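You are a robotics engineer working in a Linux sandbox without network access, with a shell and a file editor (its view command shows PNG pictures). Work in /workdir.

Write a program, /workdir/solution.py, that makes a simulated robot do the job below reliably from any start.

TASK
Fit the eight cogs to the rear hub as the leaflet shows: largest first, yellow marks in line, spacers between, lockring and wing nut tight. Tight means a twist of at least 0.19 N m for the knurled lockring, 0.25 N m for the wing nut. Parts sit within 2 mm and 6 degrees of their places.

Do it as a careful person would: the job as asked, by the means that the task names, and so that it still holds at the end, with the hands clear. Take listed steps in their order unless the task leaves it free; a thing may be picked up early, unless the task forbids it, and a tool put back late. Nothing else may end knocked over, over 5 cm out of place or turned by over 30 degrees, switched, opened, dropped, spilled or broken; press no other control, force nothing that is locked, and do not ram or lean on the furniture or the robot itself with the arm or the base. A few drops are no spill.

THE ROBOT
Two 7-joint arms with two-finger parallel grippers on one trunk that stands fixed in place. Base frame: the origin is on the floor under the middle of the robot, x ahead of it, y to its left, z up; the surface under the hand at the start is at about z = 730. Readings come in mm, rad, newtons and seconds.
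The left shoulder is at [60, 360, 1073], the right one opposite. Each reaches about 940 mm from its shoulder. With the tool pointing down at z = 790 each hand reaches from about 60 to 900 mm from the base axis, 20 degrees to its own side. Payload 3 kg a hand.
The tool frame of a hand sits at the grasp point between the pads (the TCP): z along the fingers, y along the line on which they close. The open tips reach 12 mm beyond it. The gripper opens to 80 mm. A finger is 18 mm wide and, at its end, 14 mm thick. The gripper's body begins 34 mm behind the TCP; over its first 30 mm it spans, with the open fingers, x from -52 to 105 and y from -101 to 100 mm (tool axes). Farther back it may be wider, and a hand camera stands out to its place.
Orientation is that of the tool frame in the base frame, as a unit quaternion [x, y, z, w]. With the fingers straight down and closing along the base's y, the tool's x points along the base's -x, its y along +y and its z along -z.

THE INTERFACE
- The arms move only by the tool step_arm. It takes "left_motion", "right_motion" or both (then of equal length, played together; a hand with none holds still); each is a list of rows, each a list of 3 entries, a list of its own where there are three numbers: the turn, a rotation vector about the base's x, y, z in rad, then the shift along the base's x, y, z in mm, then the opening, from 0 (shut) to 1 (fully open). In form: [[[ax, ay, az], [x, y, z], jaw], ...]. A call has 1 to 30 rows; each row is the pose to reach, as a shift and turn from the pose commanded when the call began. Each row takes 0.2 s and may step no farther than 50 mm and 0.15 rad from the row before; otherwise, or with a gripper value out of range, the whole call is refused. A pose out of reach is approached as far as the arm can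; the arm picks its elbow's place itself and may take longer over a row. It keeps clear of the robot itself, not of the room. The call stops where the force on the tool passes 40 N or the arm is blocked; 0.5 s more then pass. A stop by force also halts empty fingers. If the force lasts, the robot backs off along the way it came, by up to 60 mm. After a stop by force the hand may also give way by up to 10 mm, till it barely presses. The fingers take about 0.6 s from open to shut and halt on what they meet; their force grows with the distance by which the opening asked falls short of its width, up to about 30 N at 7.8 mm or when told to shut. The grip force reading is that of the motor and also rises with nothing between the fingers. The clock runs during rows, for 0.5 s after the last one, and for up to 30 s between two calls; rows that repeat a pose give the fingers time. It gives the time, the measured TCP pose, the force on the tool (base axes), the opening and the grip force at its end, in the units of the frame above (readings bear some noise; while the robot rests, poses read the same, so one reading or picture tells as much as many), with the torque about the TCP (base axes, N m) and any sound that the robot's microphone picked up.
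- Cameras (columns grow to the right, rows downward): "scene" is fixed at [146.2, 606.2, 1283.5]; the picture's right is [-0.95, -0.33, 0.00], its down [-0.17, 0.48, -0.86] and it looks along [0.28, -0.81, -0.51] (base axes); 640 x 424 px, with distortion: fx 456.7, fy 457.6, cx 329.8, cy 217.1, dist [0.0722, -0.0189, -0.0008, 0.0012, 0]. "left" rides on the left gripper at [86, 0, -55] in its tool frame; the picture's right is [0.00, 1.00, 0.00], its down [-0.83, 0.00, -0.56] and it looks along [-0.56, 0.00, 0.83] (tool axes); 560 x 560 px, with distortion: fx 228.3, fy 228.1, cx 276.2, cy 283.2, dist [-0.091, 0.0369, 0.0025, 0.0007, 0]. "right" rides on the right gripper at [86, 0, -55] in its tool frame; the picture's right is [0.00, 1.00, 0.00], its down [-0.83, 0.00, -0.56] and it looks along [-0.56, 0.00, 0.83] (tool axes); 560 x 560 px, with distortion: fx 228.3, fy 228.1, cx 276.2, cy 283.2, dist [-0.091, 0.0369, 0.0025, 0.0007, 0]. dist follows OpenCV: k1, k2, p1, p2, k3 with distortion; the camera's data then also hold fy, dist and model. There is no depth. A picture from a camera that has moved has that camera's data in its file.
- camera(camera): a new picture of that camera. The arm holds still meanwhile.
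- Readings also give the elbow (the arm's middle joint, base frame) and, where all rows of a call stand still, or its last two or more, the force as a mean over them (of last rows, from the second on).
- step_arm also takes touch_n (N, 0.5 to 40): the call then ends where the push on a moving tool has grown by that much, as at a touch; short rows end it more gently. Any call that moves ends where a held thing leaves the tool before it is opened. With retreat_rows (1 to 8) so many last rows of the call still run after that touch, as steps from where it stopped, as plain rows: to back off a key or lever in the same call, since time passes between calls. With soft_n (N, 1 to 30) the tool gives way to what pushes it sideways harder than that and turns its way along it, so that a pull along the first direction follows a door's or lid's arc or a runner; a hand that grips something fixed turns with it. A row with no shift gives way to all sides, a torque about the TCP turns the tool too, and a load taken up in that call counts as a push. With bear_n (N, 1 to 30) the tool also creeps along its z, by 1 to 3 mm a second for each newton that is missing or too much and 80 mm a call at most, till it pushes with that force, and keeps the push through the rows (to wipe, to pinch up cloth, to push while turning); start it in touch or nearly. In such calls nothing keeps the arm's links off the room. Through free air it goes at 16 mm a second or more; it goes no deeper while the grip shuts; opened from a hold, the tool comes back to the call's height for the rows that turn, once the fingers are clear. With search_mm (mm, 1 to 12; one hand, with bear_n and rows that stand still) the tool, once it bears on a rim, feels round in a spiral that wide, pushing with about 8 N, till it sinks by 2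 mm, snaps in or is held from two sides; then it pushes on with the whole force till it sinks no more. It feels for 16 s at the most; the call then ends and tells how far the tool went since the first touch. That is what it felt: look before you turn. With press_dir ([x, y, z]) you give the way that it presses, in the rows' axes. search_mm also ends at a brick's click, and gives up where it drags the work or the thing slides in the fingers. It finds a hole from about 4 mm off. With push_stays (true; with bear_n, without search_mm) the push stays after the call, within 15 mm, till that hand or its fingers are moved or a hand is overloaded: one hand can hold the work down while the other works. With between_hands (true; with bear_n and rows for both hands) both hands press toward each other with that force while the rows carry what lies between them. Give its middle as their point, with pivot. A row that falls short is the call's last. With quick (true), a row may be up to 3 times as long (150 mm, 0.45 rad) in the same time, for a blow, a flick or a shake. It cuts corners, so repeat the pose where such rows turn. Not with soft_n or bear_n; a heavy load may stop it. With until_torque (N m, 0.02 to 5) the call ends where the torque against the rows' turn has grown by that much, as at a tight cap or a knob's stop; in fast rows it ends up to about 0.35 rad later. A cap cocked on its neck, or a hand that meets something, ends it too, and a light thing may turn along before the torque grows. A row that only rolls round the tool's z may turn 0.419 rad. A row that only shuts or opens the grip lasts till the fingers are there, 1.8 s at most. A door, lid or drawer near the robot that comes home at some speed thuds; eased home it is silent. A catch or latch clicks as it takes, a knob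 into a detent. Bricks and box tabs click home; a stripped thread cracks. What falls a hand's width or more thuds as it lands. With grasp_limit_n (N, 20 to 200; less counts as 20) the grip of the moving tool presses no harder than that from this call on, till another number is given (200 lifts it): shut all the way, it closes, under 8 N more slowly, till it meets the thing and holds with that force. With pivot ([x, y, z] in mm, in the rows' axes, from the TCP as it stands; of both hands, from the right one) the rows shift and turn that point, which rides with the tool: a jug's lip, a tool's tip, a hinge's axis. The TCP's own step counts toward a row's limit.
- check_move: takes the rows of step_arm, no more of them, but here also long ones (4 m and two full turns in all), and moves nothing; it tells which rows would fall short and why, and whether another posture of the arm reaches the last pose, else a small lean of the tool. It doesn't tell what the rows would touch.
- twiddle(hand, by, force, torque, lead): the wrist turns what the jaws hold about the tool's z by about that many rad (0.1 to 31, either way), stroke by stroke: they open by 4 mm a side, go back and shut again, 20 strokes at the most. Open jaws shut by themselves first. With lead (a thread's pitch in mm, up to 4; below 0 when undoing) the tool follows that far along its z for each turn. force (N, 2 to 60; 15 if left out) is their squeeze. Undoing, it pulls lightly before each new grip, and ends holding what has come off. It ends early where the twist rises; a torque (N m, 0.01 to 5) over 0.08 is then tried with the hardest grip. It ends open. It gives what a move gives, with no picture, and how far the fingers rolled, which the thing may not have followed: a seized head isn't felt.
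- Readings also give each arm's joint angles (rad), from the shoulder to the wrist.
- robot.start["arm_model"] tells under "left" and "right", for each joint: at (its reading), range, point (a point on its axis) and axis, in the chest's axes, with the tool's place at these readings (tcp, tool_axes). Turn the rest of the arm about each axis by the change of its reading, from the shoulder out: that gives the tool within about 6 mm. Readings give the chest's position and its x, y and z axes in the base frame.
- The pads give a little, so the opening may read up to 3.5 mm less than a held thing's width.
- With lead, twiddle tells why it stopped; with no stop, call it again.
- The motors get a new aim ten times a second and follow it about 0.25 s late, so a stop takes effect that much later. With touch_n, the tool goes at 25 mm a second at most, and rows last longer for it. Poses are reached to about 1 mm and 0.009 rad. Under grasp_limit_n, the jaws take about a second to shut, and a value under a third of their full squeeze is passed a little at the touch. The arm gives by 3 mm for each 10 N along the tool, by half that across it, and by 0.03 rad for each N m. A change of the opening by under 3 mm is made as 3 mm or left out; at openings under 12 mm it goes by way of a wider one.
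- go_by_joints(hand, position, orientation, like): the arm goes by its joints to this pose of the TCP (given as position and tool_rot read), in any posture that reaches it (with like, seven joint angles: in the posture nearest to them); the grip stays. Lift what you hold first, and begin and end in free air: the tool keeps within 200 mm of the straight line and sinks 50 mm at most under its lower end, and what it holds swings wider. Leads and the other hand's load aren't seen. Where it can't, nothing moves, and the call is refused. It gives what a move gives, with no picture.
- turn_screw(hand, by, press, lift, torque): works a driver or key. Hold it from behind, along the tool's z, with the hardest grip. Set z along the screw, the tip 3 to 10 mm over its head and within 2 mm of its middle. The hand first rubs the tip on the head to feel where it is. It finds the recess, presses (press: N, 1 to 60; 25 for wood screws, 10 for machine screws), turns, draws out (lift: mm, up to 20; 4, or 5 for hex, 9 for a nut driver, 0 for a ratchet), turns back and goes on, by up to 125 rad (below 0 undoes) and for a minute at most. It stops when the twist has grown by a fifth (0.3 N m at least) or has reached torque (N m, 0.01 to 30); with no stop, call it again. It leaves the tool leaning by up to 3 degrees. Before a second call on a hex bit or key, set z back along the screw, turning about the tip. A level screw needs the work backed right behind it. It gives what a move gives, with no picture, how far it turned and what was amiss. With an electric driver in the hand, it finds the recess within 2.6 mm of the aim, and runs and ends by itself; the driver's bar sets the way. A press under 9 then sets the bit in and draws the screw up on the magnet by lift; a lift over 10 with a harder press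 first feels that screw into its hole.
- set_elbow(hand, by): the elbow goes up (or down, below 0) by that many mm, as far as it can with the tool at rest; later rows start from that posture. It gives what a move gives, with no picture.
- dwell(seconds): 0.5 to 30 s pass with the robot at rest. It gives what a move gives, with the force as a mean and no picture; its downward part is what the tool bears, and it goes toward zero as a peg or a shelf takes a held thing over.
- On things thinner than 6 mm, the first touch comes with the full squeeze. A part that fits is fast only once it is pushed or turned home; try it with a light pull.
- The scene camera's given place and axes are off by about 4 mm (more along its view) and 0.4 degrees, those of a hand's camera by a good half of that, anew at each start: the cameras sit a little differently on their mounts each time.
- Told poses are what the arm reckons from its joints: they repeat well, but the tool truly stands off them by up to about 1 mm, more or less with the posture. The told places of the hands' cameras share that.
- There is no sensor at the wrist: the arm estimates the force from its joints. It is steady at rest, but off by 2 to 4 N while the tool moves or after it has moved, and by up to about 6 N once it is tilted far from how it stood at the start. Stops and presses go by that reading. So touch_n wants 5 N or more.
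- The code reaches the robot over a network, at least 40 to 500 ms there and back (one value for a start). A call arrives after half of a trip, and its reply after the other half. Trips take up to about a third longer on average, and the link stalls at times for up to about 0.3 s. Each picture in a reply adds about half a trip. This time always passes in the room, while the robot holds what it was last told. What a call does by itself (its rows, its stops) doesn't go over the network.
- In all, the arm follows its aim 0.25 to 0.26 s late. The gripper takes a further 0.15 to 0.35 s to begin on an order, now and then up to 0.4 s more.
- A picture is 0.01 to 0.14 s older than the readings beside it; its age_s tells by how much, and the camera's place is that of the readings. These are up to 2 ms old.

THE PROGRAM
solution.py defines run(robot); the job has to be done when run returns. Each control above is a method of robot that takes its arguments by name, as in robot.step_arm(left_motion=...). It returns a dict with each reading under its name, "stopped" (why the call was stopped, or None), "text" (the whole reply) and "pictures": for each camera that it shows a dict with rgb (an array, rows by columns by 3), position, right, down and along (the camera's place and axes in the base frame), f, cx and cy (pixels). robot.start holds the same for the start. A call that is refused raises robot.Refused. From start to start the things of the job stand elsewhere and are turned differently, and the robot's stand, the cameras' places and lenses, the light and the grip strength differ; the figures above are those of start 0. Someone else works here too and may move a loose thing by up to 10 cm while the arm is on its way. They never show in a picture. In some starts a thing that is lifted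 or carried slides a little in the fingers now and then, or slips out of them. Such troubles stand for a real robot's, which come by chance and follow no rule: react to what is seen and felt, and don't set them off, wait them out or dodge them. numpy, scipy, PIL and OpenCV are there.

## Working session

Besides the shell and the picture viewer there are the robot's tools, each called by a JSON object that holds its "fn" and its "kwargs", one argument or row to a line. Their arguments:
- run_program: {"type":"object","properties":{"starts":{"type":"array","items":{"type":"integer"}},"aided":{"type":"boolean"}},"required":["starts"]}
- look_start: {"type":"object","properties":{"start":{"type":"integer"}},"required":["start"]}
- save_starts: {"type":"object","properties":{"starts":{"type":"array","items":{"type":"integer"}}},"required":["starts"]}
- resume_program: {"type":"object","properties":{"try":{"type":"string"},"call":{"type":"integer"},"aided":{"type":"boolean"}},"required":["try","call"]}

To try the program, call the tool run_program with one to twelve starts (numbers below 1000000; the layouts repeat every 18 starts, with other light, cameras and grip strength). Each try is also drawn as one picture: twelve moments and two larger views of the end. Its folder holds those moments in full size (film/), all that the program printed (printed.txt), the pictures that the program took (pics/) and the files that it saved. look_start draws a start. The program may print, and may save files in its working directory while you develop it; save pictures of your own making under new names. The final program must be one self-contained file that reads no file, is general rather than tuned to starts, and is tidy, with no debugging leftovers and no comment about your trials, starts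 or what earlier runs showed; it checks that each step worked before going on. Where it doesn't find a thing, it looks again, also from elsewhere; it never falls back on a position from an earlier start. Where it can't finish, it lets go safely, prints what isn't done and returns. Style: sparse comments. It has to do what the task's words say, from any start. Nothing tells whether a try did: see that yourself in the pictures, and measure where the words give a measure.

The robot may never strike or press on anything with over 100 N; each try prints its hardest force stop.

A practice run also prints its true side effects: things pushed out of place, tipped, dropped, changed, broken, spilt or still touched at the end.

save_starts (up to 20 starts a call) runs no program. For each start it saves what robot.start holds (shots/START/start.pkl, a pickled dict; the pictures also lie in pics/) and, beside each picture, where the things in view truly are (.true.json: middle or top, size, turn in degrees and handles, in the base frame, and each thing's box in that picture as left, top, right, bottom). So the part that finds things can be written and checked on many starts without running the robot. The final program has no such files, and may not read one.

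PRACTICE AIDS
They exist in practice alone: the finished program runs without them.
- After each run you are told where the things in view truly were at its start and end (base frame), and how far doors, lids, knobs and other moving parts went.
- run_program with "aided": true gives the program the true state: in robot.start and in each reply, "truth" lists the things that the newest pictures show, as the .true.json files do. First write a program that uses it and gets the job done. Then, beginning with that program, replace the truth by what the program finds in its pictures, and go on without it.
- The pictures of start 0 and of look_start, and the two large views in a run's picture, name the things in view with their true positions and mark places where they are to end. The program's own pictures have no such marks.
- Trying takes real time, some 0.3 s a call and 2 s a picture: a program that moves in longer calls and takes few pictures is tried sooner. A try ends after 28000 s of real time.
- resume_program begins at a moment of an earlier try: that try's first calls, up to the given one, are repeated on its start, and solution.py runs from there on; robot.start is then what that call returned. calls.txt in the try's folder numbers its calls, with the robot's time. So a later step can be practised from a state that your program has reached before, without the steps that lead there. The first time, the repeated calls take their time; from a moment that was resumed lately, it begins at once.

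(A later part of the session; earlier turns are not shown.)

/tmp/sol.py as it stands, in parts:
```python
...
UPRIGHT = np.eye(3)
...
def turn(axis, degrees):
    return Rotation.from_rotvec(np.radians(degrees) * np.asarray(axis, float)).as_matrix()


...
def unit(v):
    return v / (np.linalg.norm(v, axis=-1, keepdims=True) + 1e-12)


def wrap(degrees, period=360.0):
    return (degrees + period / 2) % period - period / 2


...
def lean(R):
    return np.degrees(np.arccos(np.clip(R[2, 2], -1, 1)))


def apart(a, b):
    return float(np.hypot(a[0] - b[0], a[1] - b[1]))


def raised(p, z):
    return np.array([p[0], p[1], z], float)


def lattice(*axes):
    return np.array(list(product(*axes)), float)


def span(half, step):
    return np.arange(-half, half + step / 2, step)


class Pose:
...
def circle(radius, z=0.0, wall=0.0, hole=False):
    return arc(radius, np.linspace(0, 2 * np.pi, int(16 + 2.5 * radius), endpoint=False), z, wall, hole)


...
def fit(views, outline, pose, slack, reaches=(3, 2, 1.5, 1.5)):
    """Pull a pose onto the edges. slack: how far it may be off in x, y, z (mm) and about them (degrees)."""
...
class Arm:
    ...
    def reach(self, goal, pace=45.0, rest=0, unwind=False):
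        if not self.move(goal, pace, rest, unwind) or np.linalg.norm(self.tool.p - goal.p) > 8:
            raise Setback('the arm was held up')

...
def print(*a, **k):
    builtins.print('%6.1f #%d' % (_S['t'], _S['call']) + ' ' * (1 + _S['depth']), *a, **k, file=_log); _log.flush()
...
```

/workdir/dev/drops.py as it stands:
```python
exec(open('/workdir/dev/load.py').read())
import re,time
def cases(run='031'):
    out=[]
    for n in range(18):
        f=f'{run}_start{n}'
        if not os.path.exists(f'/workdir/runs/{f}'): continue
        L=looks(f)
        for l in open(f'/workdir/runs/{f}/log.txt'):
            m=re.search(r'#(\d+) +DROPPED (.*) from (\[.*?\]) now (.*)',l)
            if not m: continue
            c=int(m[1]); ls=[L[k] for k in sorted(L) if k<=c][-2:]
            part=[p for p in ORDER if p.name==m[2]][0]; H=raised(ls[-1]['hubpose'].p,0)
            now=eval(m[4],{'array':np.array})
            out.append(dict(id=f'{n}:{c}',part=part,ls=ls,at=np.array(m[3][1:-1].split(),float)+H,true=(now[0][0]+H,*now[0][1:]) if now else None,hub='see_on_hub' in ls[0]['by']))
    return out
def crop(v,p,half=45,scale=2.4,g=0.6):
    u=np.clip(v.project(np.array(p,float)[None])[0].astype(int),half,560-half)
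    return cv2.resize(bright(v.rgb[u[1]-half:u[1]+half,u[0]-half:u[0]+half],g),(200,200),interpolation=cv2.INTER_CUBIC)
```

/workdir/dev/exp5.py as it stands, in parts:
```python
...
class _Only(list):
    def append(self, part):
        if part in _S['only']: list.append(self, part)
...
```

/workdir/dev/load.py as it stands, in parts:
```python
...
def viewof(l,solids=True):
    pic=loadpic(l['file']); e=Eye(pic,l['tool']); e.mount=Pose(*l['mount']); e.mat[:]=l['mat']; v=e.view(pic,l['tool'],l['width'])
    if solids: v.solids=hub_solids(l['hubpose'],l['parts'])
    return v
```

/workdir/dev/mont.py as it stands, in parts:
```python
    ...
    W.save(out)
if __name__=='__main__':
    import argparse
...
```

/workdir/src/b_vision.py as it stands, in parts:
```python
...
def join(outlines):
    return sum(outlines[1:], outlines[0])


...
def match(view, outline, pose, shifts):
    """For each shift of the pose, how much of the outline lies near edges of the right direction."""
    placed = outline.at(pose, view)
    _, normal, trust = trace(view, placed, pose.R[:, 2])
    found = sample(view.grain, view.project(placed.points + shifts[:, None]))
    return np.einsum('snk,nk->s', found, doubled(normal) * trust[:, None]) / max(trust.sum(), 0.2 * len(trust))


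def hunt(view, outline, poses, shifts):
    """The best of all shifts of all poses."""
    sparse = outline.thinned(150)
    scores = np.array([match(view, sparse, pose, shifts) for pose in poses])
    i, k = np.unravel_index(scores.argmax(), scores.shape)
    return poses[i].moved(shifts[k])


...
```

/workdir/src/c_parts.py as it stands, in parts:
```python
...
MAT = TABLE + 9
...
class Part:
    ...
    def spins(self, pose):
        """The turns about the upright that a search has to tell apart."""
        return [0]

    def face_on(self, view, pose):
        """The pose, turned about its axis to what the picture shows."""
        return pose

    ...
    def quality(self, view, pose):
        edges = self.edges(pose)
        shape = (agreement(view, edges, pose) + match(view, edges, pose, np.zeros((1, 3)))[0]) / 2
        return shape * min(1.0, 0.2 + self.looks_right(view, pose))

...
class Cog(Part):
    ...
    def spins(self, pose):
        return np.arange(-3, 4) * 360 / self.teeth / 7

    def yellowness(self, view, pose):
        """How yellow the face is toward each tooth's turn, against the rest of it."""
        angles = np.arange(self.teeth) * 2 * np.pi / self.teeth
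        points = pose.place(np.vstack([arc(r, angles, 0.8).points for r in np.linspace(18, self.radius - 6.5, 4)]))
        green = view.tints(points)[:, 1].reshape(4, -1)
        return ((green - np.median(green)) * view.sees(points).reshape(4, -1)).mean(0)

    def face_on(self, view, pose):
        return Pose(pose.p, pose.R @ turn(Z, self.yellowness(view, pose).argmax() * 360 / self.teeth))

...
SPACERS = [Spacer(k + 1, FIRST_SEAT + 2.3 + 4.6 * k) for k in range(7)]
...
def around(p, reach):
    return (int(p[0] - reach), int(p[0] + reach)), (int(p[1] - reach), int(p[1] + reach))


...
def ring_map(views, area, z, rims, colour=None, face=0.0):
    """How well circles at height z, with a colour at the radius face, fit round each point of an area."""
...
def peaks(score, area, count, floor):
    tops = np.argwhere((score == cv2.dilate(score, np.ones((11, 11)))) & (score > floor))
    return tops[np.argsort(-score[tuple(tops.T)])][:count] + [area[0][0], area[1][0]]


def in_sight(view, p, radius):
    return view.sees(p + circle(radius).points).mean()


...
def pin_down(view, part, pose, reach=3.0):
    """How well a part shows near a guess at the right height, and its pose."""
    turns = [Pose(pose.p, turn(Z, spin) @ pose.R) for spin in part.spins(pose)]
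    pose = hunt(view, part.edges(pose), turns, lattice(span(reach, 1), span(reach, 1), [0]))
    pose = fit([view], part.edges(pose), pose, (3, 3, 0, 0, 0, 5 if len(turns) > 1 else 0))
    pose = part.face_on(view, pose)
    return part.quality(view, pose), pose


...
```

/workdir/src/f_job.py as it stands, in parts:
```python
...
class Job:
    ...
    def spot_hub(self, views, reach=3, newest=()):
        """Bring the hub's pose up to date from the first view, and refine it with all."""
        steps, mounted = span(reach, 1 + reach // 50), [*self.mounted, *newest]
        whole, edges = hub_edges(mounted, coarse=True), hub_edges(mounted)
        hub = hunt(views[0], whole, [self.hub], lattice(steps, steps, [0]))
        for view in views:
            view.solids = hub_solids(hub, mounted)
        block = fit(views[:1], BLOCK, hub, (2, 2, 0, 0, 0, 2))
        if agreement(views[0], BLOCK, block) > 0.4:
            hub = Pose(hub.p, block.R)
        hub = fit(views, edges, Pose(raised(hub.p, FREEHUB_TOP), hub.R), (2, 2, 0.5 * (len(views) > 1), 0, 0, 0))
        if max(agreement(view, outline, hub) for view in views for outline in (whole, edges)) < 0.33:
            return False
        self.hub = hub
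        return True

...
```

View /tmp/d1.png

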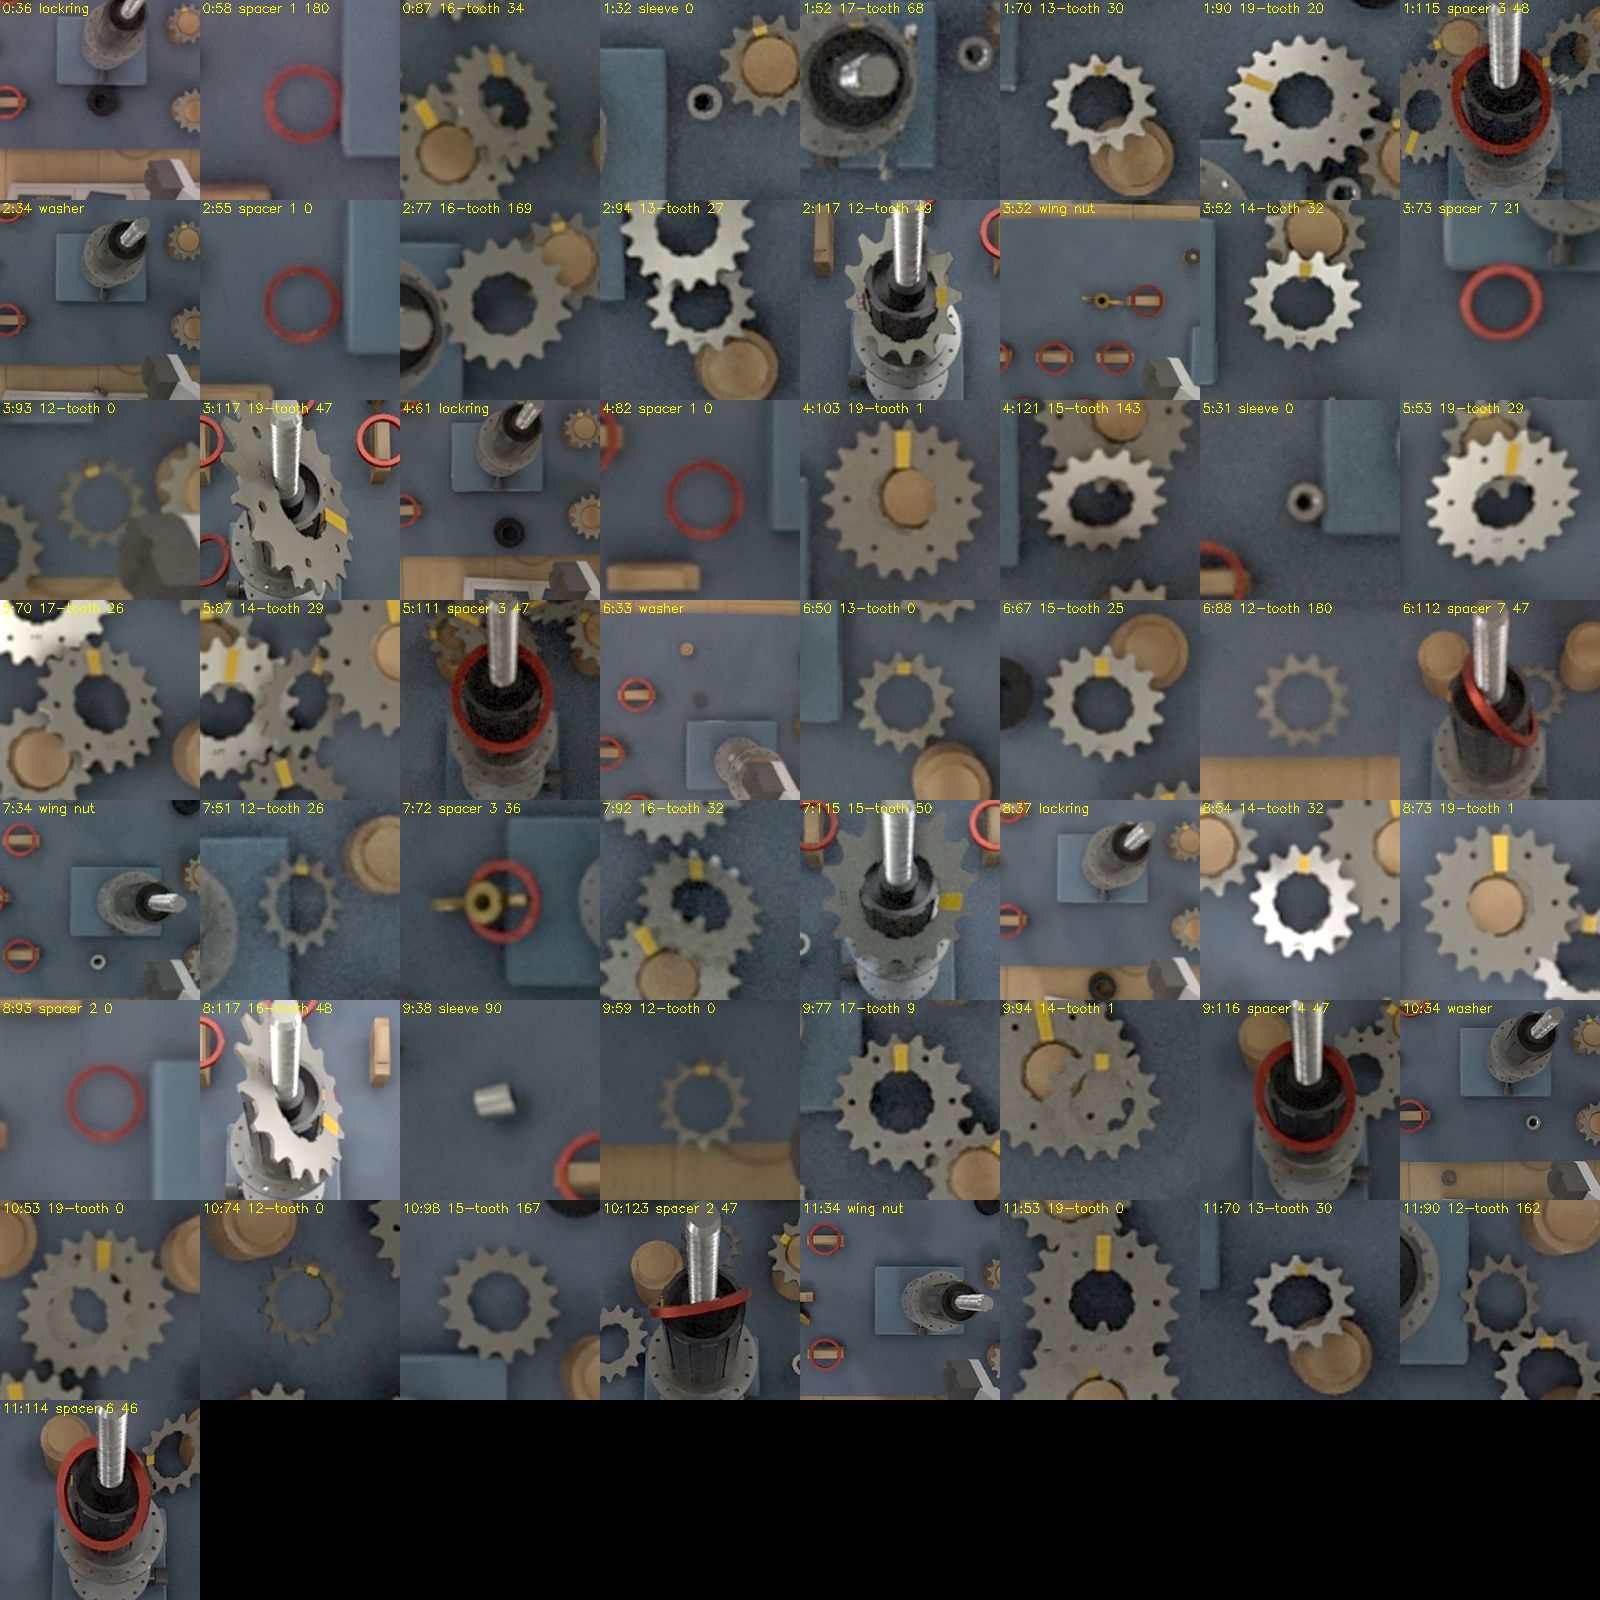

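```bash
cd /workdir; python3 - <<'E'
import re
for p in ('src/b_vision.py','src/c_parts.py','src/f_job.py'):
    s=open(p).read()
    s=s.replace('''def hunt(view, outline, poses, shifts):''','''def hunt(views, outline, poses, shifts):''')
    s=s.replace('''    scores = np.array([match(view, sparse, pose, shifts) for pose in poses])''','''    scores = np.array([sum(match(view, sparse, pose, shifts) for view in views) for pose in poses])''')
    s=s.replace('hunt(view, ','hunt([view], ').replace('hunt(views[0], ','hunt(views[:1], ')
    open(p,'w').write(s)
E
grep -n "hunt(" src/*.py | cut -c1-150
cat > /tmp/d2.py <<'E'
exec(open('/workdir/dev/drops.py').read())
for c in cases():
    part=c['part']
    if part.bore<15 or c['hub']: continue
    V=tuple(viewof(l) for l in c['ls']); t=c['true'][0]
    area=around(c['at'],150); row=[]
    for vs in (V,V[:1],V[1:]):
        best=[]
        for z in (MAT+2,MAT+14,MAT+24):
            sc=ring_map(vs,area,z,part.rims,part.colour,part.face); sp=peaks(sc,area,15,0.05)
            d=[apart(s,t) for s in sp]; k=int(np.argmin(d)); best.append('%2d/%4.1f/%.2f'%(k,d[k],sc[sp[k][0]-area[0][0],sp[k][1]-area[1][0]]))
        row.append(' '.join(best))
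    print('%-7s %-9s %3d %3d'%(c['id'],part.name[:8],t[2],c['true'][2]),' | '.join(row))
E
python3 /tmp/d2.py
```

```text
src/b_vision.py:174:def hunt(views, outline, poses, shifts):
src/b_vision.py:252:        seen = fit([view], fingers, hunt([view], fingers, [Pose([0, 0, 0])], shifts), (9, 9, 9, 0, 0, 0))
src/c_parts.py:276:    pose = hunt([view], part.edges(pose), turns, lattice(span(reach, 1), span(reach, 1), [0]))
src/f_job.py:76:                self.hub = hunt([view], BLOCK, turns, np.zeros((1, 3)))
src/f_job.py:84:        hub = hunt(views[:1], whole, [self.hub], lattice(steps, steps, [0]))
src/f_job.py:222:        slid = hunt([view], part.outline, swings, lattice(span(6, 1.5), [0], span(6, 1.5)) @ tool.R.T)
src/f_job.py:400:        pose = hunt([view], part.outline, [seat] + tilts, lattice(span(1.5, 1.5), [0], heights))
0:58    spacer 1  740 180  0/ 0.0/0.69  2/ 2.0/0.61  2/ 4.1/0.37 |  0/ 0.0/0.55  1/ 0.0/0.55  2/ 1.0/0.52 |  1/ 1.4/0.54  2/ 3.0/0.52  2/ 7.1/0.48
0:87    16-tooth  759  34  1/ 1.0/0.43  2/ 1.0/0.48  5/ 2.0/0.45 |  1/ 4.0/0.33  5/ 4.1/0.30  5/ 4.2/0.30 |  1/ 2.0/0.47  1/ 1.0/0.47  3/ 1.0/0.45
1:52    17-tooth  787  68  3/11.0/0.16  2/17.8/0.19  2/13.4/0.24 |  0/17.9/0.39  2/12.0/0.37  1/13.6/0.41 | 13/17.7/0.10  2/47.1/0.26  2/44.1/0.26
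1:70    13-tooth  754  30  0/ 1.4/0.56  0/ 1.0/0.62  0/ 0.0/0.56 |  0/ 2.3/0.53  0/ 0.0/0.52  0/ 2.2/0.50 |  0/ 3.2/0.50  0/ 1.0/0.47  1/ 1.0/0.43
1:90    19-tooth  753  20  0/ 3.0/0.62  0/ 1.0/0.66  2/ 2.0/0.56 |  0/ 3.1/0.54  0/ 1.0/0.54  0/ 1.4/0.53 |  0/ 3.6/0.53  1/ 0.0/0.52  2/ 2.9/0.48
2:55    spacer 1  740   0  0/ 1.0/0.73  3/ 1.0/0.65  3/ 2.3/0.40 |  0/ 2.0/0.58  0/ 2.8/0.57  3/ 3.6/0.53 |  1/ 1.0/0.58  2/ 1.4/0.58  3/ 3.2/0.56
2:77    16-tooth  761 169  0/ 3.0/0.40  0/ 2.0/0.59  0/ 1.0/0.70 |  0/ 9.1/0.47  0/ 4.2/0.54  0/ 1.0/0.56 |  0/ 0.0/0.50  0/ 0.0/0.54  0/ 1.4/0.55
2:94    13-tooth  753  27  1/ 1.4/0.46  1/ 2.2/0.53  3/ 1.4/0.49 |  1/ 2.9/0.41  1/ 1.4/0.42  3/ 3.1/0.40 |  1/ 4.1/0.42  2/ 2.2/0.43  2/ 1.0/0.41
3:52    14-tooth  756  32  0/ 0.0/0.53  0/ 1.0/0.59  3/ 1.0/0.54 |  0/ 3.0/0.51  0/ 1.4/0.49  1/ 1.4/0.46 |  0/ 2.0/0.47  1/ 1.0/0.46  3/ 1.4/0.43
3:73    spacer 7  748  21  0/ 1.4/0.76  0/ 0.0/0.76  2/ 0.0/0.63 |  0/ 1.4/0.62  0/ 1.4/0.61  0/ 2.0/0.59 |  0/ 2.2/0.60  1/ 0.0/0.60  2/ 3.0/0.55
3:93    12-tooth  740   0  1/ 1.0/0.50  1/ 3.7/0.42  2/ 5.1/0.31 |  2/ 1.0/0.33  2/ 4.5/0.32  3/ 8.6/0.28 |  0/ 0.0/0.46  1/ 3.0/0.47  2/ 6.0/0.45
4:82    spacer 1  740   0  0/ 1.0/0.72  3/ 1.0/0.65  3/ 1.0/0.39 |  0/ 1.0/0.57  0/ 1.4/0.56  3/ 3.2/0.53 |  0/ 0.0/0.58  1/ 2.0/0.58  3/ 4.0/0.55
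4:103   19-tooth  764   1  3/ 0.0/0.32  3/ 3.0/0.43  3/ 2.0/0.49 |  0/ 7.0/0.41  1/ 4.0/0.41  3/ 2.0/0.39 |  0/ 1.0/0.41  3/ 0.0/0.41  3/ 0.0/0.40
4:121   15-tooth  759 143  0/ 2.0/0.50  0/ 0.0/0.58  0/ 1.4/0.56 |  0/ 6.0/0.49  0/ 2.0/0.47  1/ 1.0/0.44 |  0/ 1.0/0.51  0/ 1.0/0.49  1/ 1.4/0.45
5:53    19-tooth  759  29  0/ 2.3/0.56  0/ 1.5/0.61  1/ 1.0/0.57 |  0/ 4.2/0.49  1/ 2.3/0.47  1/ 0.1/0.44 |  0/ 3.6/0.53  0/ 2.0/0.51  3/ 1.5/0.48
5:70    17-tooth  756  26  1/ 1.0/0.55  1/ 1.5/0.64  1/ 1.0/0.60 |  1/ 3.2/0.52  1/ 1.5/0.50  1/ 1.4/0.46 |  1/ 2.2/0.52  1/ 1.0/0.53  1/ 2.3/0.52
5:87    14-tooth  754  29  3/ 1.0/0.34  4/ 1.4/0.35  4/ 2.3/0.34 |  4/ 1.5/0.25  4/ 2.2/0.25  8/ 2.3/0.20 |  4/ 1.0/0.31  4/ 1.0/0.34  4/ 2.0/0.36
6:50    13-tooth  740   0  0/ 1.4/0.63  0/ 2.3/0.60  3/ 3.6/0.48 |  0/ 1.4/0.51  0/ 1.4/0.50  0/ 3.0/0.48 |  0/ 1.0/0.50  1/ 4.0/0.50  2/ 5.1/0.48
6:67    15-tooth  754  25  0/ 1.0/0.60  0/ 1.0/0.67  0/ 1.4/0.62 |  0/ 2.2/0.53  0/ 2.2/0.53  0/ 1.4/0.53 |  0/ 2.2/0.54  0/ 1.0/0.52  1/ 2.2/0.49
6:88    12-tooth  740 180  0/ 1.0/0.60  0/ 2.3/0.43  0/ 5.4/0.39 |  0/ 0.0/0.51  0/ 3.2/0.51  0/ 5.4/0.48 |  6/ 2.2/0.19  7/ 6.4/0.18  6/12.1/0.17
7:51    12-tooth  751  26  0/ 1.5/0.49  1/ 1.5/0.54  1/ 1.0/0.44 |  0/ 1.4/0.42  1/ 1.5/0.36  2/ 3.2/0.27 |  0/ 3.2/0.49  0/ 1.5/0.51  0/ 1.4/0.50
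7:72    spacer 3  753  36  2/ 0.0/0.40  2/ 1.0/0.41  2/ 1.0/0.38 |  2/ 1.0/0.44  2/ 0.0/0.45  2/ 1.0/0.44 |  2/ 3.0/0.28  2/ 2.0/0.23  3/ 1.0/0.19
7:92    16-tooth  758  32  0/ 2.0/0.37  3/ 2.3/0.45  4/ 3.7/0.42 |  3/ 3.6/0.37  4/ 3.0/0.35  4/ 4.5/0.32 |  1/ 4.5/0.41  3/ 2.9/0.40  4/ 2.3/0.38
8:54    14-tooth  756  32  0/ 0.1/0.58  0/ 0.1/0.61  4/ 0.1/0.58 |  0/ 2.0/0.56  0/ 1.4/0.56  0/ 1.5/0.56 |  2/ 3.0/0.46  3/ 1.0/0.42  3/ 3.0/0.38
8:73    19-tooth  764   1  3/ 2.0/0.36  2/ 2.3/0.54  2/ 2.3/0.59 |  2/ 3.6/0.44  2/ 1.5/0.44  3/ 2.3/0.45 |  3/ 6.4/0.45  3/ 5.2/0.48  2/ 2.3/0.49
8:93    spacer 2  740   0  0/ 1.0/0.71  1/ 1.0/0.66  3/ 3.0/0.41 |  0/ 1.0/0.56  0/ 1.0/0.56  3/ 2.3/0.52 |  0/ 1.0/0.57  0/ 3.0/0.57  1/ 4.0/0.55
9:59    12-tooth  740   0  0/ 0.0/0.59  1/ 3.0/0.43  1/ 6.7/0.24 |  0/ 0.0/0.45  0/ 4.2/0.43  0/ 8.6/0.40 |  0/ 0.0/0.49  0/ 3.6/0.50  0/ 7.2/0.46
9:77    17-tooth  759   9  1/ 3.2/0.41  0/ 1.4/0.63  0/ 1.4/0.67 |  1/ 2.0/0.48  1/ 0.0/0.51  0/ 1.0/0.52 |  0/ 5.1/0.53  0/ 3.2/0.54  0/ 1.4/0.55
9:94    14-tooth  764   1  4/ 2.0/0.23  5/ 1.4/0.30  6/ 1.4/0.33 |  3/ 5.8/0.25  4/ 2.8/0.25  4/ 1.0/0.28 |  4/ 2.8/0.25  5/ 3.2/0.24  5/ 2.2/0.26
10:53   19-tooth  740   0  3/ 1.0/0.22  5/ 1.0/0.21  2/13.4/0.30 |  4/ 1.0/0.18  5/ 2.0/0.21  3/ 4.0/0.22 |  5/ 1.0/0.19  4/ 3.5/0.21  5/ 4.4/0.21
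10:74   12-tooth  740   0  0/ 1.4/0.38  1/ 6.1/0.40  2/ 9.3/0.22 |  2/ 1.0/0.26  1/ 7.1/0.30  3/13.1/0.27 |  0/ 2.8/0.38  1/ 5.4/0.38  1/ 8.3/0.34
10:98   15-tooth  747 167  0/ 1.4/0.70  0/ 1.4/0.71  0/ 1.4/0.57 |  0/ 0.1/0.55  0/ 2.0/0.56  0/ 4.0/0.56 |  0/ 2.3/0.57  0/ 1.0/0.58  0/ 1.3/0.58
11:53   19-tooth  764   0  2/ 2.0/0.32  1/ 1.0/0.52  1/ 1.0/0.62 |  1/ 4.1/0.40  1/ 2.2/0.46  1/ 1.0/0.49 |  0/ 4.2/0.42  1/ 2.3/0.47  0/ 1.0/0.51
11:70   13-tooth  754  30  0/ 1.0/0.56  0/ 1.0/0.61  1/ 1.0/0.55 |  0/ 2.0/0.52  0/ 0.1/0.51  0/ 2.3/0.50 |  0/ 3.2/0.50  1/ 1.5/0.47  2/ 1.4/0.41
11:90   12-tooth  748 162  0/ 1.0/0.65  1/ 1.0/0.63  1/ 1.0/0.47 |  0/ 2.0/0.52  1/ 2.0/0.46  3/ 5.0/0.38 |  0/ 0.1/0.56  0/ 0.1/0.57  0/ 0.1/0.56
```

```bash
cd /workdir; cat > /tmp/d3.py <<'E'
exec(open('/workdir/dev/drops.py').read())
SLOPES = [UPRIGHT] + [turn(turn(Z, side)[:, 0], angle) for angle in (12, 24, 36, 48) for side in np.arange(0, 360, 720 / angle)]
def rough(part):
    if not part.teeth: return part.outline
    return circle(16.7, 0.8, 1.6, hole=True) + circle(1.025*(part.radius - 5.4), 0.8, 1.6)
def lying(views, part, p, reach, slopes=SLOPES):
    R=rough(part)
    shifts = lattice(span(reach[0], 1.5), span(reach[0], 1.5), span(reach[1], 2.5))
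    pose = hunt(views, R, [Pose(p, S) for S in slopes], shifts)
    pose = fit(views, R, pose, (2,2,3,6,6,0))
    near = [S for S in (UPRIGHT, *(turn(a, 7) for a in (X, Y, -X, -Y)))]
    pose = hunt(views, part.outline, [Pose(pose.p, S @ pose.R @ turn(Z, s)) for s in part.spins(pose) for S in near], lattice(span(1,1), span(1,1), span(2,2)))
    pose = fit(views, part.outline, pose, (2,2,3,4,4,4*bool(part.teeth)))
    v=max(views,key=lambda v: unit(v.pose.p-pose.p)@pose.R[:,2]*in_sight(v,pose.p,part.radius))
    pose = part.face_on(v, pose)
    return [part.quality(v,pose) for v in views], pose, (part.yellowness(v,pose).max() if part.teeth else 0)
if __name__=='__main__':
  for c in cases():
    part=c['part']
    if part.bore<15: continue
    V=tuple(viewof(l) for l in c['ls']); t=c['true'][0]; t0=time.time()
    if c['hub']:
        H=c['ls'][-1]['hubpose'].p
        res=[lying(V,part,raised(H+6*turn(Z,a)[:,0],867),(3,5)) for a in range(0,360,60)]
    else:
        area=around(c['at'],150)
        res=[lying(V,part,raised(xy,MAT+14),(3,12.5)) for xy in peaks(ring_map(V,area,MAT+14,part.rims,part.colour,part.face),area,8,0.15)]
    res.sort(key=lambda r:-np.mean(r[0]))
    good=[r for r in res if np.linalg.norm(r[1].p-t)<5]; bad=[r for r in res if np.linalg.norm(r[1].p-t)>=5 and not (part in SPACERS and lean(r[1].R)<5 and abs(r[1].p[2]-756.5)<2)]
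    f=lambda r:'q %.2f %.2f d %s l%.0f y%.0f Y%.2f'%(*r[0],np.round(r[1].p-t,1),lean(r[1].R),wrap(r[1].yaw-90-c['true'][1]+180)*bool(part.teeth),r[2])
    print('%-7s %-8s %3d %3d'%(c['id'],part.name[:8],t[2],c['true'][2]),f(good[0]) if good else '---','| BAD',f(bad[0]) if bad else '','%.1fs'%(time.time()-t0))
E
python3 /tmp/d3.py | sed -E 's/ +/ /g'
```

```text
0:58 spacer 1 740 180 q 0.75 0.77 d [0.5 0.3 2.5] l3 y0 Y0.00 | BAD q 0.65 0.73 d [-21.7 -84.7 13.3] l7 y-0 Y0.00 1.2s
0:87 16-tooth 759 34 q 0.66 0.67 d [-0.1 0.9 1. ] l34 y11 Y1.22 | BAD q 0.17 0.29 d [ -4.7 -78.8 -18.1] l15 y-104 Y0.05 3.7s
1:52 17-tooth 787 68 --- | BAD q 0.19 0.11 d [ 71. 85.6 -25.5] l13 y-77 Y0.34 1.7s
1:70 13-tooth 754 30 q 0.81 0.79 d [-0.1 -0.8 0.4] l31 y-8 Y0.91 | BAD q 0.24 0.31 d [-90.9 8.1 -6.2] l41 y7 Y0.77 3.5s
1:90 19-tooth 753 20 q 0.80 0.82 d [-0.6 -0.4 -0.4] l20 y3 Y1.17 | BAD q 0.18 0.19 d [119.6 49.2 -4.6] l49 y-58 Y0.41 2.1s
1:115 spacer 3 865 48 q 0.73 0.44 d [-0.4 -0.4 -0.6] l49 y0 Y0.00 | BAD q 0.70 0.06 d [ 0.3 3. -5.5] l30 y0 Y0.00 1.5s
2:55 spacer 1 740 0 q 0.83 0.77 d [ 1.5 -0.3 1.9] l6 y0 Y0.00 | BAD q 0.68 0.68 d [-97.1 -41.4 15. ] l15 y0 Y0.00 1.6s
2:77 16-tooth 761 169 q 0.70 0.43 d [ 1. 1. -3.1] l28 y115 Y0.02 | BAD q 0.07 0.17 d [-21.8 32. -2.1] l52 y179 Y0.37 3.5s
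2:94 13-tooth 753 27 q 0.50 0.51 d [ 0.9 -0.7 1.4] l28 y-33 Y0.11 | BAD q 0.12 0.37 d [-81. 9.7 0.7] l41 y0 Y0.65 3.2s
2:117 12-tooth 866 49 q 0.67 0.28 d [ 0.2 -0.7 -0.3] l51 y-21 Y1.92 | BAD q 0.12 0.18 d [ -1.4 -11.3 -3.7] l39 y-3 Y0.10 1.5s
3:52 14-tooth 756 32 q 0.82 0.80 d [-0. 0.2 0.4] l32 y4 Y1.36 | BAD q 0.18 0.19 d [-38.5 6.8 -3.6] l45 y177 Y1.19 2.8s
3:73 spacer 7 748 21 q 0.79 0.90 d [0.5 0.1 3.5] l22 y0 Y0.00 | BAD q 0.76 0.92 d [ -67.4 -134.7 10.9] l1 y0 Y0.00 1.4s
3:93 12-tooth 740 0 q 0.50 0.76 d [-0.3 0.2 0.3] l4 y1 Y0.85 | BAD q 0.27 0.34 d [ 21.4 -59.1 7.6] l31 y157 Y0.06 2.6s
3:117 19-tooth 866 47 --- | BAD q 0.12 0.19 d [ 7.1 2.2 -4.4] l39 y-27 Y0.24 1.2s
4:82 spacer 1 740 0 q 0.81 0.76 d [-0.3 0.1 3. ] l3 y0 Y0.00 | BAD q 0.71 0.76 d [ -34.3 -150.9 13.8] l3 y0 Y0.00 1.4s
4:103 19-tooth 764 1 q 0.41 0.69 d [-0.5 0.5 0.7] l16 y1 Y1.54 | BAD q 0.38 0.25 d [ -2. 102.7 4.1] l12 y12 Y0.61 2.1s
4:121 15-tooth 759 143 q 0.76 0.78 d [ 0.3 -1.1 2. ] l37 y-95 Y0.03 | BAD q 0.14 0.20 d [ 93.3 -92.2 -16.9] l56 y48 Y0.18 2.1s
5:53 19-tooth 759 29 q 0.81 0.77 d [0.1 0.7 1.6] l29 y-4 Y1.06 | BAD q 0.41 0.35 d [-24.5 99.3 7.8] l10 y18 Y1.51 2.2s
5:70 17-tooth 756 26 q 0.70 0.65 d [ 0.6 0.5 -0.5] l26 y6 Y1.66 | BAD q 0.28 0.27 d [142.9 -51.2 -16.2] l58 y-92 Y0.01 2.4s
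5:87 14-tooth 754 29 q 0.39 0.48 d [0.5 0.8 1.3] l29 y-3 Y0.27 | BAD q 0.16 0.34 d [ 91.3 -44.9 0.7] l12 y-23 Y0.65 3.8s
5:111 spacer 3 865 47 q 0.73 0.41 d [ 0.3 1.2 -2.2] l42 y-0 Y0.00 | BAD q 0.36 0.13 d [ 4.2 5.6 -5.2] l33 y-0 Y0.00 1.3s
6:50 13-tooth 740 0 q 0.55 0.78 d [-0.1 1.4 1.2] l19 y1 Y1.07 | BAD q 0.93 0.38 d [143.9 139.2 -2.4] l53 y-151 Y0.02 3.8s
6:67 15-tooth 754 25 q 0.79 0.75 d [0.8 0.1 2.5] l27 y7 Y1.41 | BAD q 0.37 0.35 d [152.2 -78.6 -3.2] l16 y15 Y0.08 3.0s
6:88 12-tooth 740 180 q 0.63 0.67 d [-0.1 0.2 3. ] l7 y-31 Y0.06 | BAD q 0.14 0.41 d [-62.9 135.8 0.1] l35 y-48 Y0.04 2.2s
6:112 spacer 7 865 47 q 0.56 0.58 d [ 1.4 -0.1 1.7] l50 y0 Y0.00 | BAD q 0.33 0.30 d [-3.2 -4.1 -4.6] l33 y0 Y0.00 1.1s
7:51 12-tooth 751 26 q 0.72 0.77 d [ 0.9 -0.7 1.9] l25 y1 Y0.79 | BAD q 0.26 0.24 d [89.4 54.2 11.5] l17 y-23 Y0.86 2.7s
7:72 spacer 3 753 36 q 0.70 0.63 d [-0.1 -0.5 -1.5] l35 y0 Y0.00 | BAD q 0.68 0.73 d [-80.1 -62.1 3.4] l7 y0 Y0.00 1.3s
7:92 16-tooth 758 32 q 0.60 0.59 d [ 1.4 -0.8 1.2] l32 y7 Y1.44 | BAD q 0.47 0.41 d [ 41.5 -20. 11. ] l8 y34 Y1.08 4.1s
7:115 15-tooth 866 50 q 0.60 0.38 d [ 0.5 -2. -1.8] l50 y7 Y2.35 | BAD q 0.33 0.62 d [-0. -3. -5.6] l54 y9 Y2.59 2.0s
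8:54 14-tooth 756 32 q 0.76 0.66 d [ 0. -0.3 1.8] l31 y3 Y1.18 | BAD q 0.42 0.50 d [ 86.1 -44.8 5.5] l8 y-40 Y0.73 3.2s
8:73 19-tooth 764 1 q 0.75 0.80 d [ 0. -0.5 0.4] l1 y-0 Y1.47 | BAD q 0.35 0.34 d [ 3.1 104.6 1.9] l7 y11 Y0.43 2.9s
8:93 spacer 2 740 0 q 0.81 0.73 d [0.8 1. 4.2] l7 y-0 Y0.00 | BAD q 0.69 0.76 d [ 92.9 -117.5 19. ] l2 y0 Y0.00 1.5s
8:117 16-tooth 866 48 q 0.81 0.47 d [0.9 0.4 0.6] l48 y-1 Y1.51 | BAD q 0.21 0.12 d [ 3.8 -2.9 1.8] l53 y-23 Y0.09 2.1s
9:59 12-tooth 740 0 q 0.63 0.75 d [ 0.3 0.2 -1. ] l3 y0 Y0.80 | BAD q 0.35 0.41 d [-32.4 108.9 22. ] l6 y-26 Y0.83 3.0s
9:77 17-tooth 759 9 --- | BAD q 0.42 0.61 d [ 0.2 -1.6 -5.9] l16 y-0 Y1.59 3.2s
9:94 14-tooth 764 1 --- | BAD q 0.38 0.40 d [-130.2 -40.6 1.9] l6 y7 Y1.23 4.2s
9:116 spacer 4 864 47 q 0.77 0.29 d [1.4 0.6 0. ] l48 y-0 Y0.00 | BAD q 0.23 0.45 d [5.2 3.2 0.4] l45 y-0 Y0.00 1.7s
10:53 19-tooth 740 0 q 0.55 0.28 d [ 0.6 -0.4 -0.8] l4 y1 Y1.18 | BAD q 0.37 0.21 d [ 81.6 -39.8 26.8] l1 y21 Y0.79 3.3s
10:74 12-tooth 740 0 --- | BAD q 0.37 0.62 d [ 0.8 -2.8 5.8] l2 y0 Y0.77 1.6s
10:98 15-tooth 747 167 q 0.48 0.62 d [ 1.6 -1.5 -2.7] l22 y21 Y0.02 | BAD q 0.08 0.24 d [82.2 87.1 -1.5] l22 y43 Y0.44 2.8s
10:123 spacer 2 864 47 q 0.48 0.76 d [-1. -0.7 -0.6] l39 y-0 Y0.00 | BAD q 0.03 0.55 d [-0.7 -9.2 -4.1] l7 y-0 Y0.00 1.1s
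11:53 19-tooth 764 0 q 0.60 0.60 d [-0.2 -0.4 -1. ] l1 y-0 Y1.68 | BAD q 0.31 0.35 d [57.8 -3.6 -0.6] l0 y5 Y0.37 2.1s
11:70 13-tooth 754 30 q 0.81 0.80 d [-0.7 -0.7 0. ] l30 y-7 Y1.19 | BAD q 0.17 0.40 d [-87. 7.4 0.2] l29 y7 Y0.64 2.7s
11:90 12-tooth 748 162 q 0.73 0.79 d [ 0.1 -0.5 0.2] l18 y-59 Y0.04 | BAD q 0.39 0.40 d [42.4 27.1 4. ] l36 y168 Y0.07 2.5s
11:114 spacer 6 866 46 q 0.69 0.41 d [-0.3 2.4 -2.2] l44 y0 Y0.00 | BAD q 0.60 0.19 d [ 0.9 7.2 -5.8] l36 y0 Y0.00 1.5s
```

```bash
cd /workdir; cat > /tmp/d3.py <<'E'
exec(open('/workdir/dev/drops.py').read())
def slope(side, angle): return turn(turn(Z, side)[:, 0], angle)
GROUPS = [[UPRIGHT]] + [[slope(side + off, angle) for angle, offs in ((12, (0,)), (24, (-15, 15)), (36, (-20, 0, 20)), (48, (-22, -7, 7, 22))) for off in offs] for side in range(0, 360, 60)]
def rough(part):
    if not part.teeth: return part.outline
    return circle(16.7, 0.8, 1.6, hole=True) + circle(1.025*(part.radius - 5.4), 0.8, 1.6)
def one(views, part, p, reach, slopes):
    R=rough(part)
    shifts = lattice(span(reach[0], 1.5), span(reach[0], 1.5), span(reach[1], 2.5))
    pose = hunt(views, R, [Pose(p, S) for S in slopes], shifts)
    if len(slopes)>1: pose = fit(views, R, pose, (2,2,3,6,6,0))
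    pose = hunt(views, part.outline, [Pose(pose.p, pose.R @ turn(Z, s)) for s in part.spins(pose)], lattice(span(1,1), span(1,1), span(4,2)))
    for reaches in ((3,3,2),(2,1.5,1.5)): pose = fit(views, part.outline, pose, (2,2,3,6,6,4*bool(part.teeth)),reaches)
    w=np.array([in_sight(v,pose.p,part.radius)*max(unit(v.pose.p-pose.p)@pose.R[:,2],0.05) for v in views])
    v=views[w.argmax()]
    pose = part.face_on(v, pose)
    q=np.array([part.quality(v,pose) for v in views])
    return q@w/max(w.sum(),0.6*len(views)*0+1.0), q, pose, (part.yellowness(v,pose).max() if part.teeth else 0)
def lying(views,part,p,reach): return max((one(views,part,p,reach,g) for g in GROUPS),key=lambda r:r[0])
if __name__=='__main__':
  for c in cases():
    part=c['part']
    if part.bore<15: continue
    V=tuple(viewof(l) for l in c['ls']); t=c['true'][0]; t0=time.time()
    if c['hub']:
        H=c['ls'][-1]['hubpose'].p
        res=[lying(V,part,raised(H,867),(9,5))]
    else:
        area=around(c['at'],150)
        res=[lying(V,part,raised(xy,MAT+14),(3,12.5)) for xy in peaks(ring_map(V,area,MAT+14,part.rims,part.colour,part.face),area,7,0.15)]
    res.sort(key=lambda r:-r[0])
    good=[r for r in res if np.linalg.norm(r[2].p-t)<7]; bad=[r for r in res if np.linalg.norm(r[2].p-t)>=7 and not (part in SPACERS and not c['hub'] and abs(r[2].p[2]-756.5)<5)]
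    f=lambda r:'%.2f (%.2f %.2f) d %s l%.0f y%.0f Y%.2f'%(r[0],*r[1],np.round(r[2].p-t,1),lean(r[2].R),wrap(r[2].yaw-90-c['true'][1]+180)*bool(part.teeth),r[3])
    print('%-7s %-8s %3d %3d'%(c['id'],part.name[:8],t[2],c['true'][2]),f(good[0]) if good else '---','| BAD %.2f l%.0f'%(bad[0][0],lean(bad[0][2].R)) if bad else '','%.1fs'%(time.time()-t0))
E
python3 /tmp/d3.py | sed -E 's/ +/ /g'
```

```text
0:58 spacer 1 740 180 0.77 (0.77 0.77) d [0.5 0.4 2.9] l3 y0 Y0.00 2.1s
0:87 16-tooth 759 34 0.67 (0.66 0.68) d [-0.2 0.9 1.1] l34 y11 Y1.22 | BAD 0.47 l11 6.3s
1:52 17-tooth 787 68 --- | BAD 0.17 l12 4.1s
1:70 13-tooth 754 30 0.80 (0.81 0.79) d [-0.1 -0.7 0.3] l30 y-8 Y0.91 | BAD 0.32 l26 4.1s
1:90 19-tooth 753 20 0.81 (0.80 0.81) d [-0.6 -0.4 -0.3] l20 y3 Y1.18 | BAD 0.19 l51 3.8s
1:115 spacer 3 865 48 0.55 (0.72 0.40) d [-0.2 0.8 -2.2] l43 y0 Y0.00 0.8s
2:55 spacer 1 740 0 0.80 (0.83 0.76) d [ 1.4 -0.3 1.8] l3 y0 Y0.00 1.8s
2:77 16-tooth 761 169 0.75 (0.74 0.77) d [ 1. -0.7 2.1] l11 y113 Y0.02 | BAD 0.16 l54 4.2s
2:94 13-tooth 753 27 0.51 (0.50 0.52) d [ 0.9 -0.7 1.8] l27 y-34 Y0.12 | BAD 0.40 l11 4.6s
2:117 12-tooth 866 49 --- | BAD 0.30 l33 0.9s
3:52 14-tooth 756 32 0.80 (0.82 0.79) d [-0.1 0.2 -0.6] l31 y3 Y1.34 | BAD 0.41 l19 5.6s
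3:73 spacer 7 748 21 0.85 (0.80 0.90) d [0.5 0.1 3.7] l22 y0 Y0.00 | BAD 0.84 l1 2.6s
3:93 12-tooth 740 0 0.66 (0.49 0.80) d [-0.3 0.2 0.2] l0 y0 Y0.88 | BAD 0.46 l9 6.0s
3:117 19-tooth 866 47 0.17 (0.17 0.17) d [ 1.6 -1.6 -6. ] l49 y9 Y0.82 1.1s
4:82 spacer 1 740 0 0.79 (0.81 0.76) d [-0.4 0.2 3.3] l3 y0 Y0.00 3.3s
4:103 19-tooth 764 1 0.82 (0.82 0.83) d [-0.5 -0.4 0.5] l1 y0 Y1.77 | BAD 0.38 l10 5.7s
4:121 15-tooth 759 143 0.77 (0.76 0.78) d [ 0.3 -1.2 2. ] l37 y-95 Y0.03 | BAD 0.27 l3 5.4s
5:53 19-tooth 759 29 0.79 (0.81 0.76) d [0.1 0.7 1.7] l29 y-4 Y1.06 | BAD 0.38 l10 5.8s
5:70 17-tooth 756 26 0.67 (0.70 0.65) d [ 0.6 0.5 -0.4] l26 y6 Y1.66 | BAD 0.38 l15 5.5s
5:87 14-tooth 754 29 --- | BAD 0.38 l15 4.5s
5:111 spacer 3 865 47 0.57 (0.73 0.42) d [ 0.3 1.2 -2.2] l42 y-0 Y0.00 0.9s
6:50 13-tooth 740 0 0.80 (0.79 0.80) d [-0. 1.2 1.4] l1 y-0 Y1.09 | BAD 0.44 l15 4.4s
6:67 15-tooth 754 25 0.78 (0.79 0.76) d [0.8 0.1 2.1] l26 y6 Y1.40 | BAD 0.24 l13 4.4s
6:88 12-tooth 740 180 0.69 (0.69 0.71) d [0.4 0.2 0. ] l3 y-29 Y0.05 | BAD 0.38 l8 4.4s
6:112 spacer 7 865 47 0.43 (0.59 0.66) d [1.5 0.4 1.3] l49 y0 Y0.00 0.8s
7:51 12-tooth 751 26 0.74 (0.72 0.76) d [ 0.9 -0.7 2.1] l26 y1 Y0.79 | BAD 0.45 l4 3.9s
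7:72 spacer 3 753 36 0.67 (0.70 0.64) d [-0.2 -0.5 -2.3] l35 y0 Y0.00 2.0s
7:92 16-tooth 758 32 0.59 (0.60 0.59) d [ 1.5 -0.8 1.4] l32 y7 Y1.43 | BAD 0.49 l10 5.3s
7:115 15-tooth 866 50 0.53 (0.55 0.37) d [ 0.6 -2.8 -3. ] l48 y8 Y2.40 1.0s
8:54 14-tooth 756 32 0.72 (0.76 0.67) d [ 0.1 -0.2 1.3] l30 y3 Y1.19 | BAD 0.48 l3 3.9s
8:73 19-tooth 764 1 0.77 (0.75 0.80) d [-0. -0.5 0.3] l1 y-0 Y1.47 | BAD 0.40 l10 4.6s
8:93 spacer 2 740 0 0.77 (0.81 0.73) d [0.7 0.9 4.4] l4 y0 Y0.00 1.9s
8:117 16-tooth 866 48 --- | BAD 0.16 l46 1.0s
9:59 12-tooth 740 0 0.70 (0.64 0.77) d [ 0.4 0.3 -1.6] l2 y0 Y0.87 | BAD 0.38 l6 3.2s
9:77 17-tooth 759 9 0.78 (0.77 0.79) d [ 0.2 -1. 1.8] l9 y-1 Y1.80 | BAD 0.20 l5 6.6s
9:94 14-tooth 764 1 0.58 (0.58 0.58) d [-0.1 -0.4 0.8] l2 y-0 Y1.65 | BAD 0.41 l6 5.8s
9:116 spacer 4 864 47 0.57 (0.77 0.21) d [ 1.3 0.9 -0.5] l40 y-0 Y0.00 0.8s
10:53 19-tooth 740 0 0.43 (0.58 0.29) d [ 0.1 -0.8 0.2] l2 y-0 Y1.29 | BAD 0.29 l0 3.8s
10:74 12-tooth 740 0 0.50 (0.38 0.61) d [ 0.8 -2.9 5.9] l2 y0 Y0.77 | BAD 0.44 l11 4.5s
10:98 15-tooth 747 167 0.79 (0.77 0.81) d [ 0.5 -1.1 0.5] l13 y23 Y0.03 | BAD 0.22 l42 6.3s
10:123 spacer 2 864 47 0.59 (0.38 0.76) d [-0.9 -0.7 -0.5] l40 y-0 Y0.00 0.8s
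11:53 19-tooth 764 0 0.60 (0.60 0.60) d [-0.2 -0.4 -1. ] l0 y-0 Y1.68 | BAD 0.41 l12 3.7s
11:70 13-tooth 754 30 0.81 (0.82 0.80) d [-0.7 -0.7 0.6] l30 y-7 Y1.17 | BAD 0.30 l27 3.8s
11:90 12-tooth 748 162 0.76 (0.73 0.79) d [ 0.1 -0.5 0.4] l19 y-59 Y0.04 | BAD 0.45 l7 4.5s
11:114 spacer 6 866 46 0.64 (0.86 0.58) d [-0.4 0.6 1.1] l46 y0 Y0.00 1.2s
```

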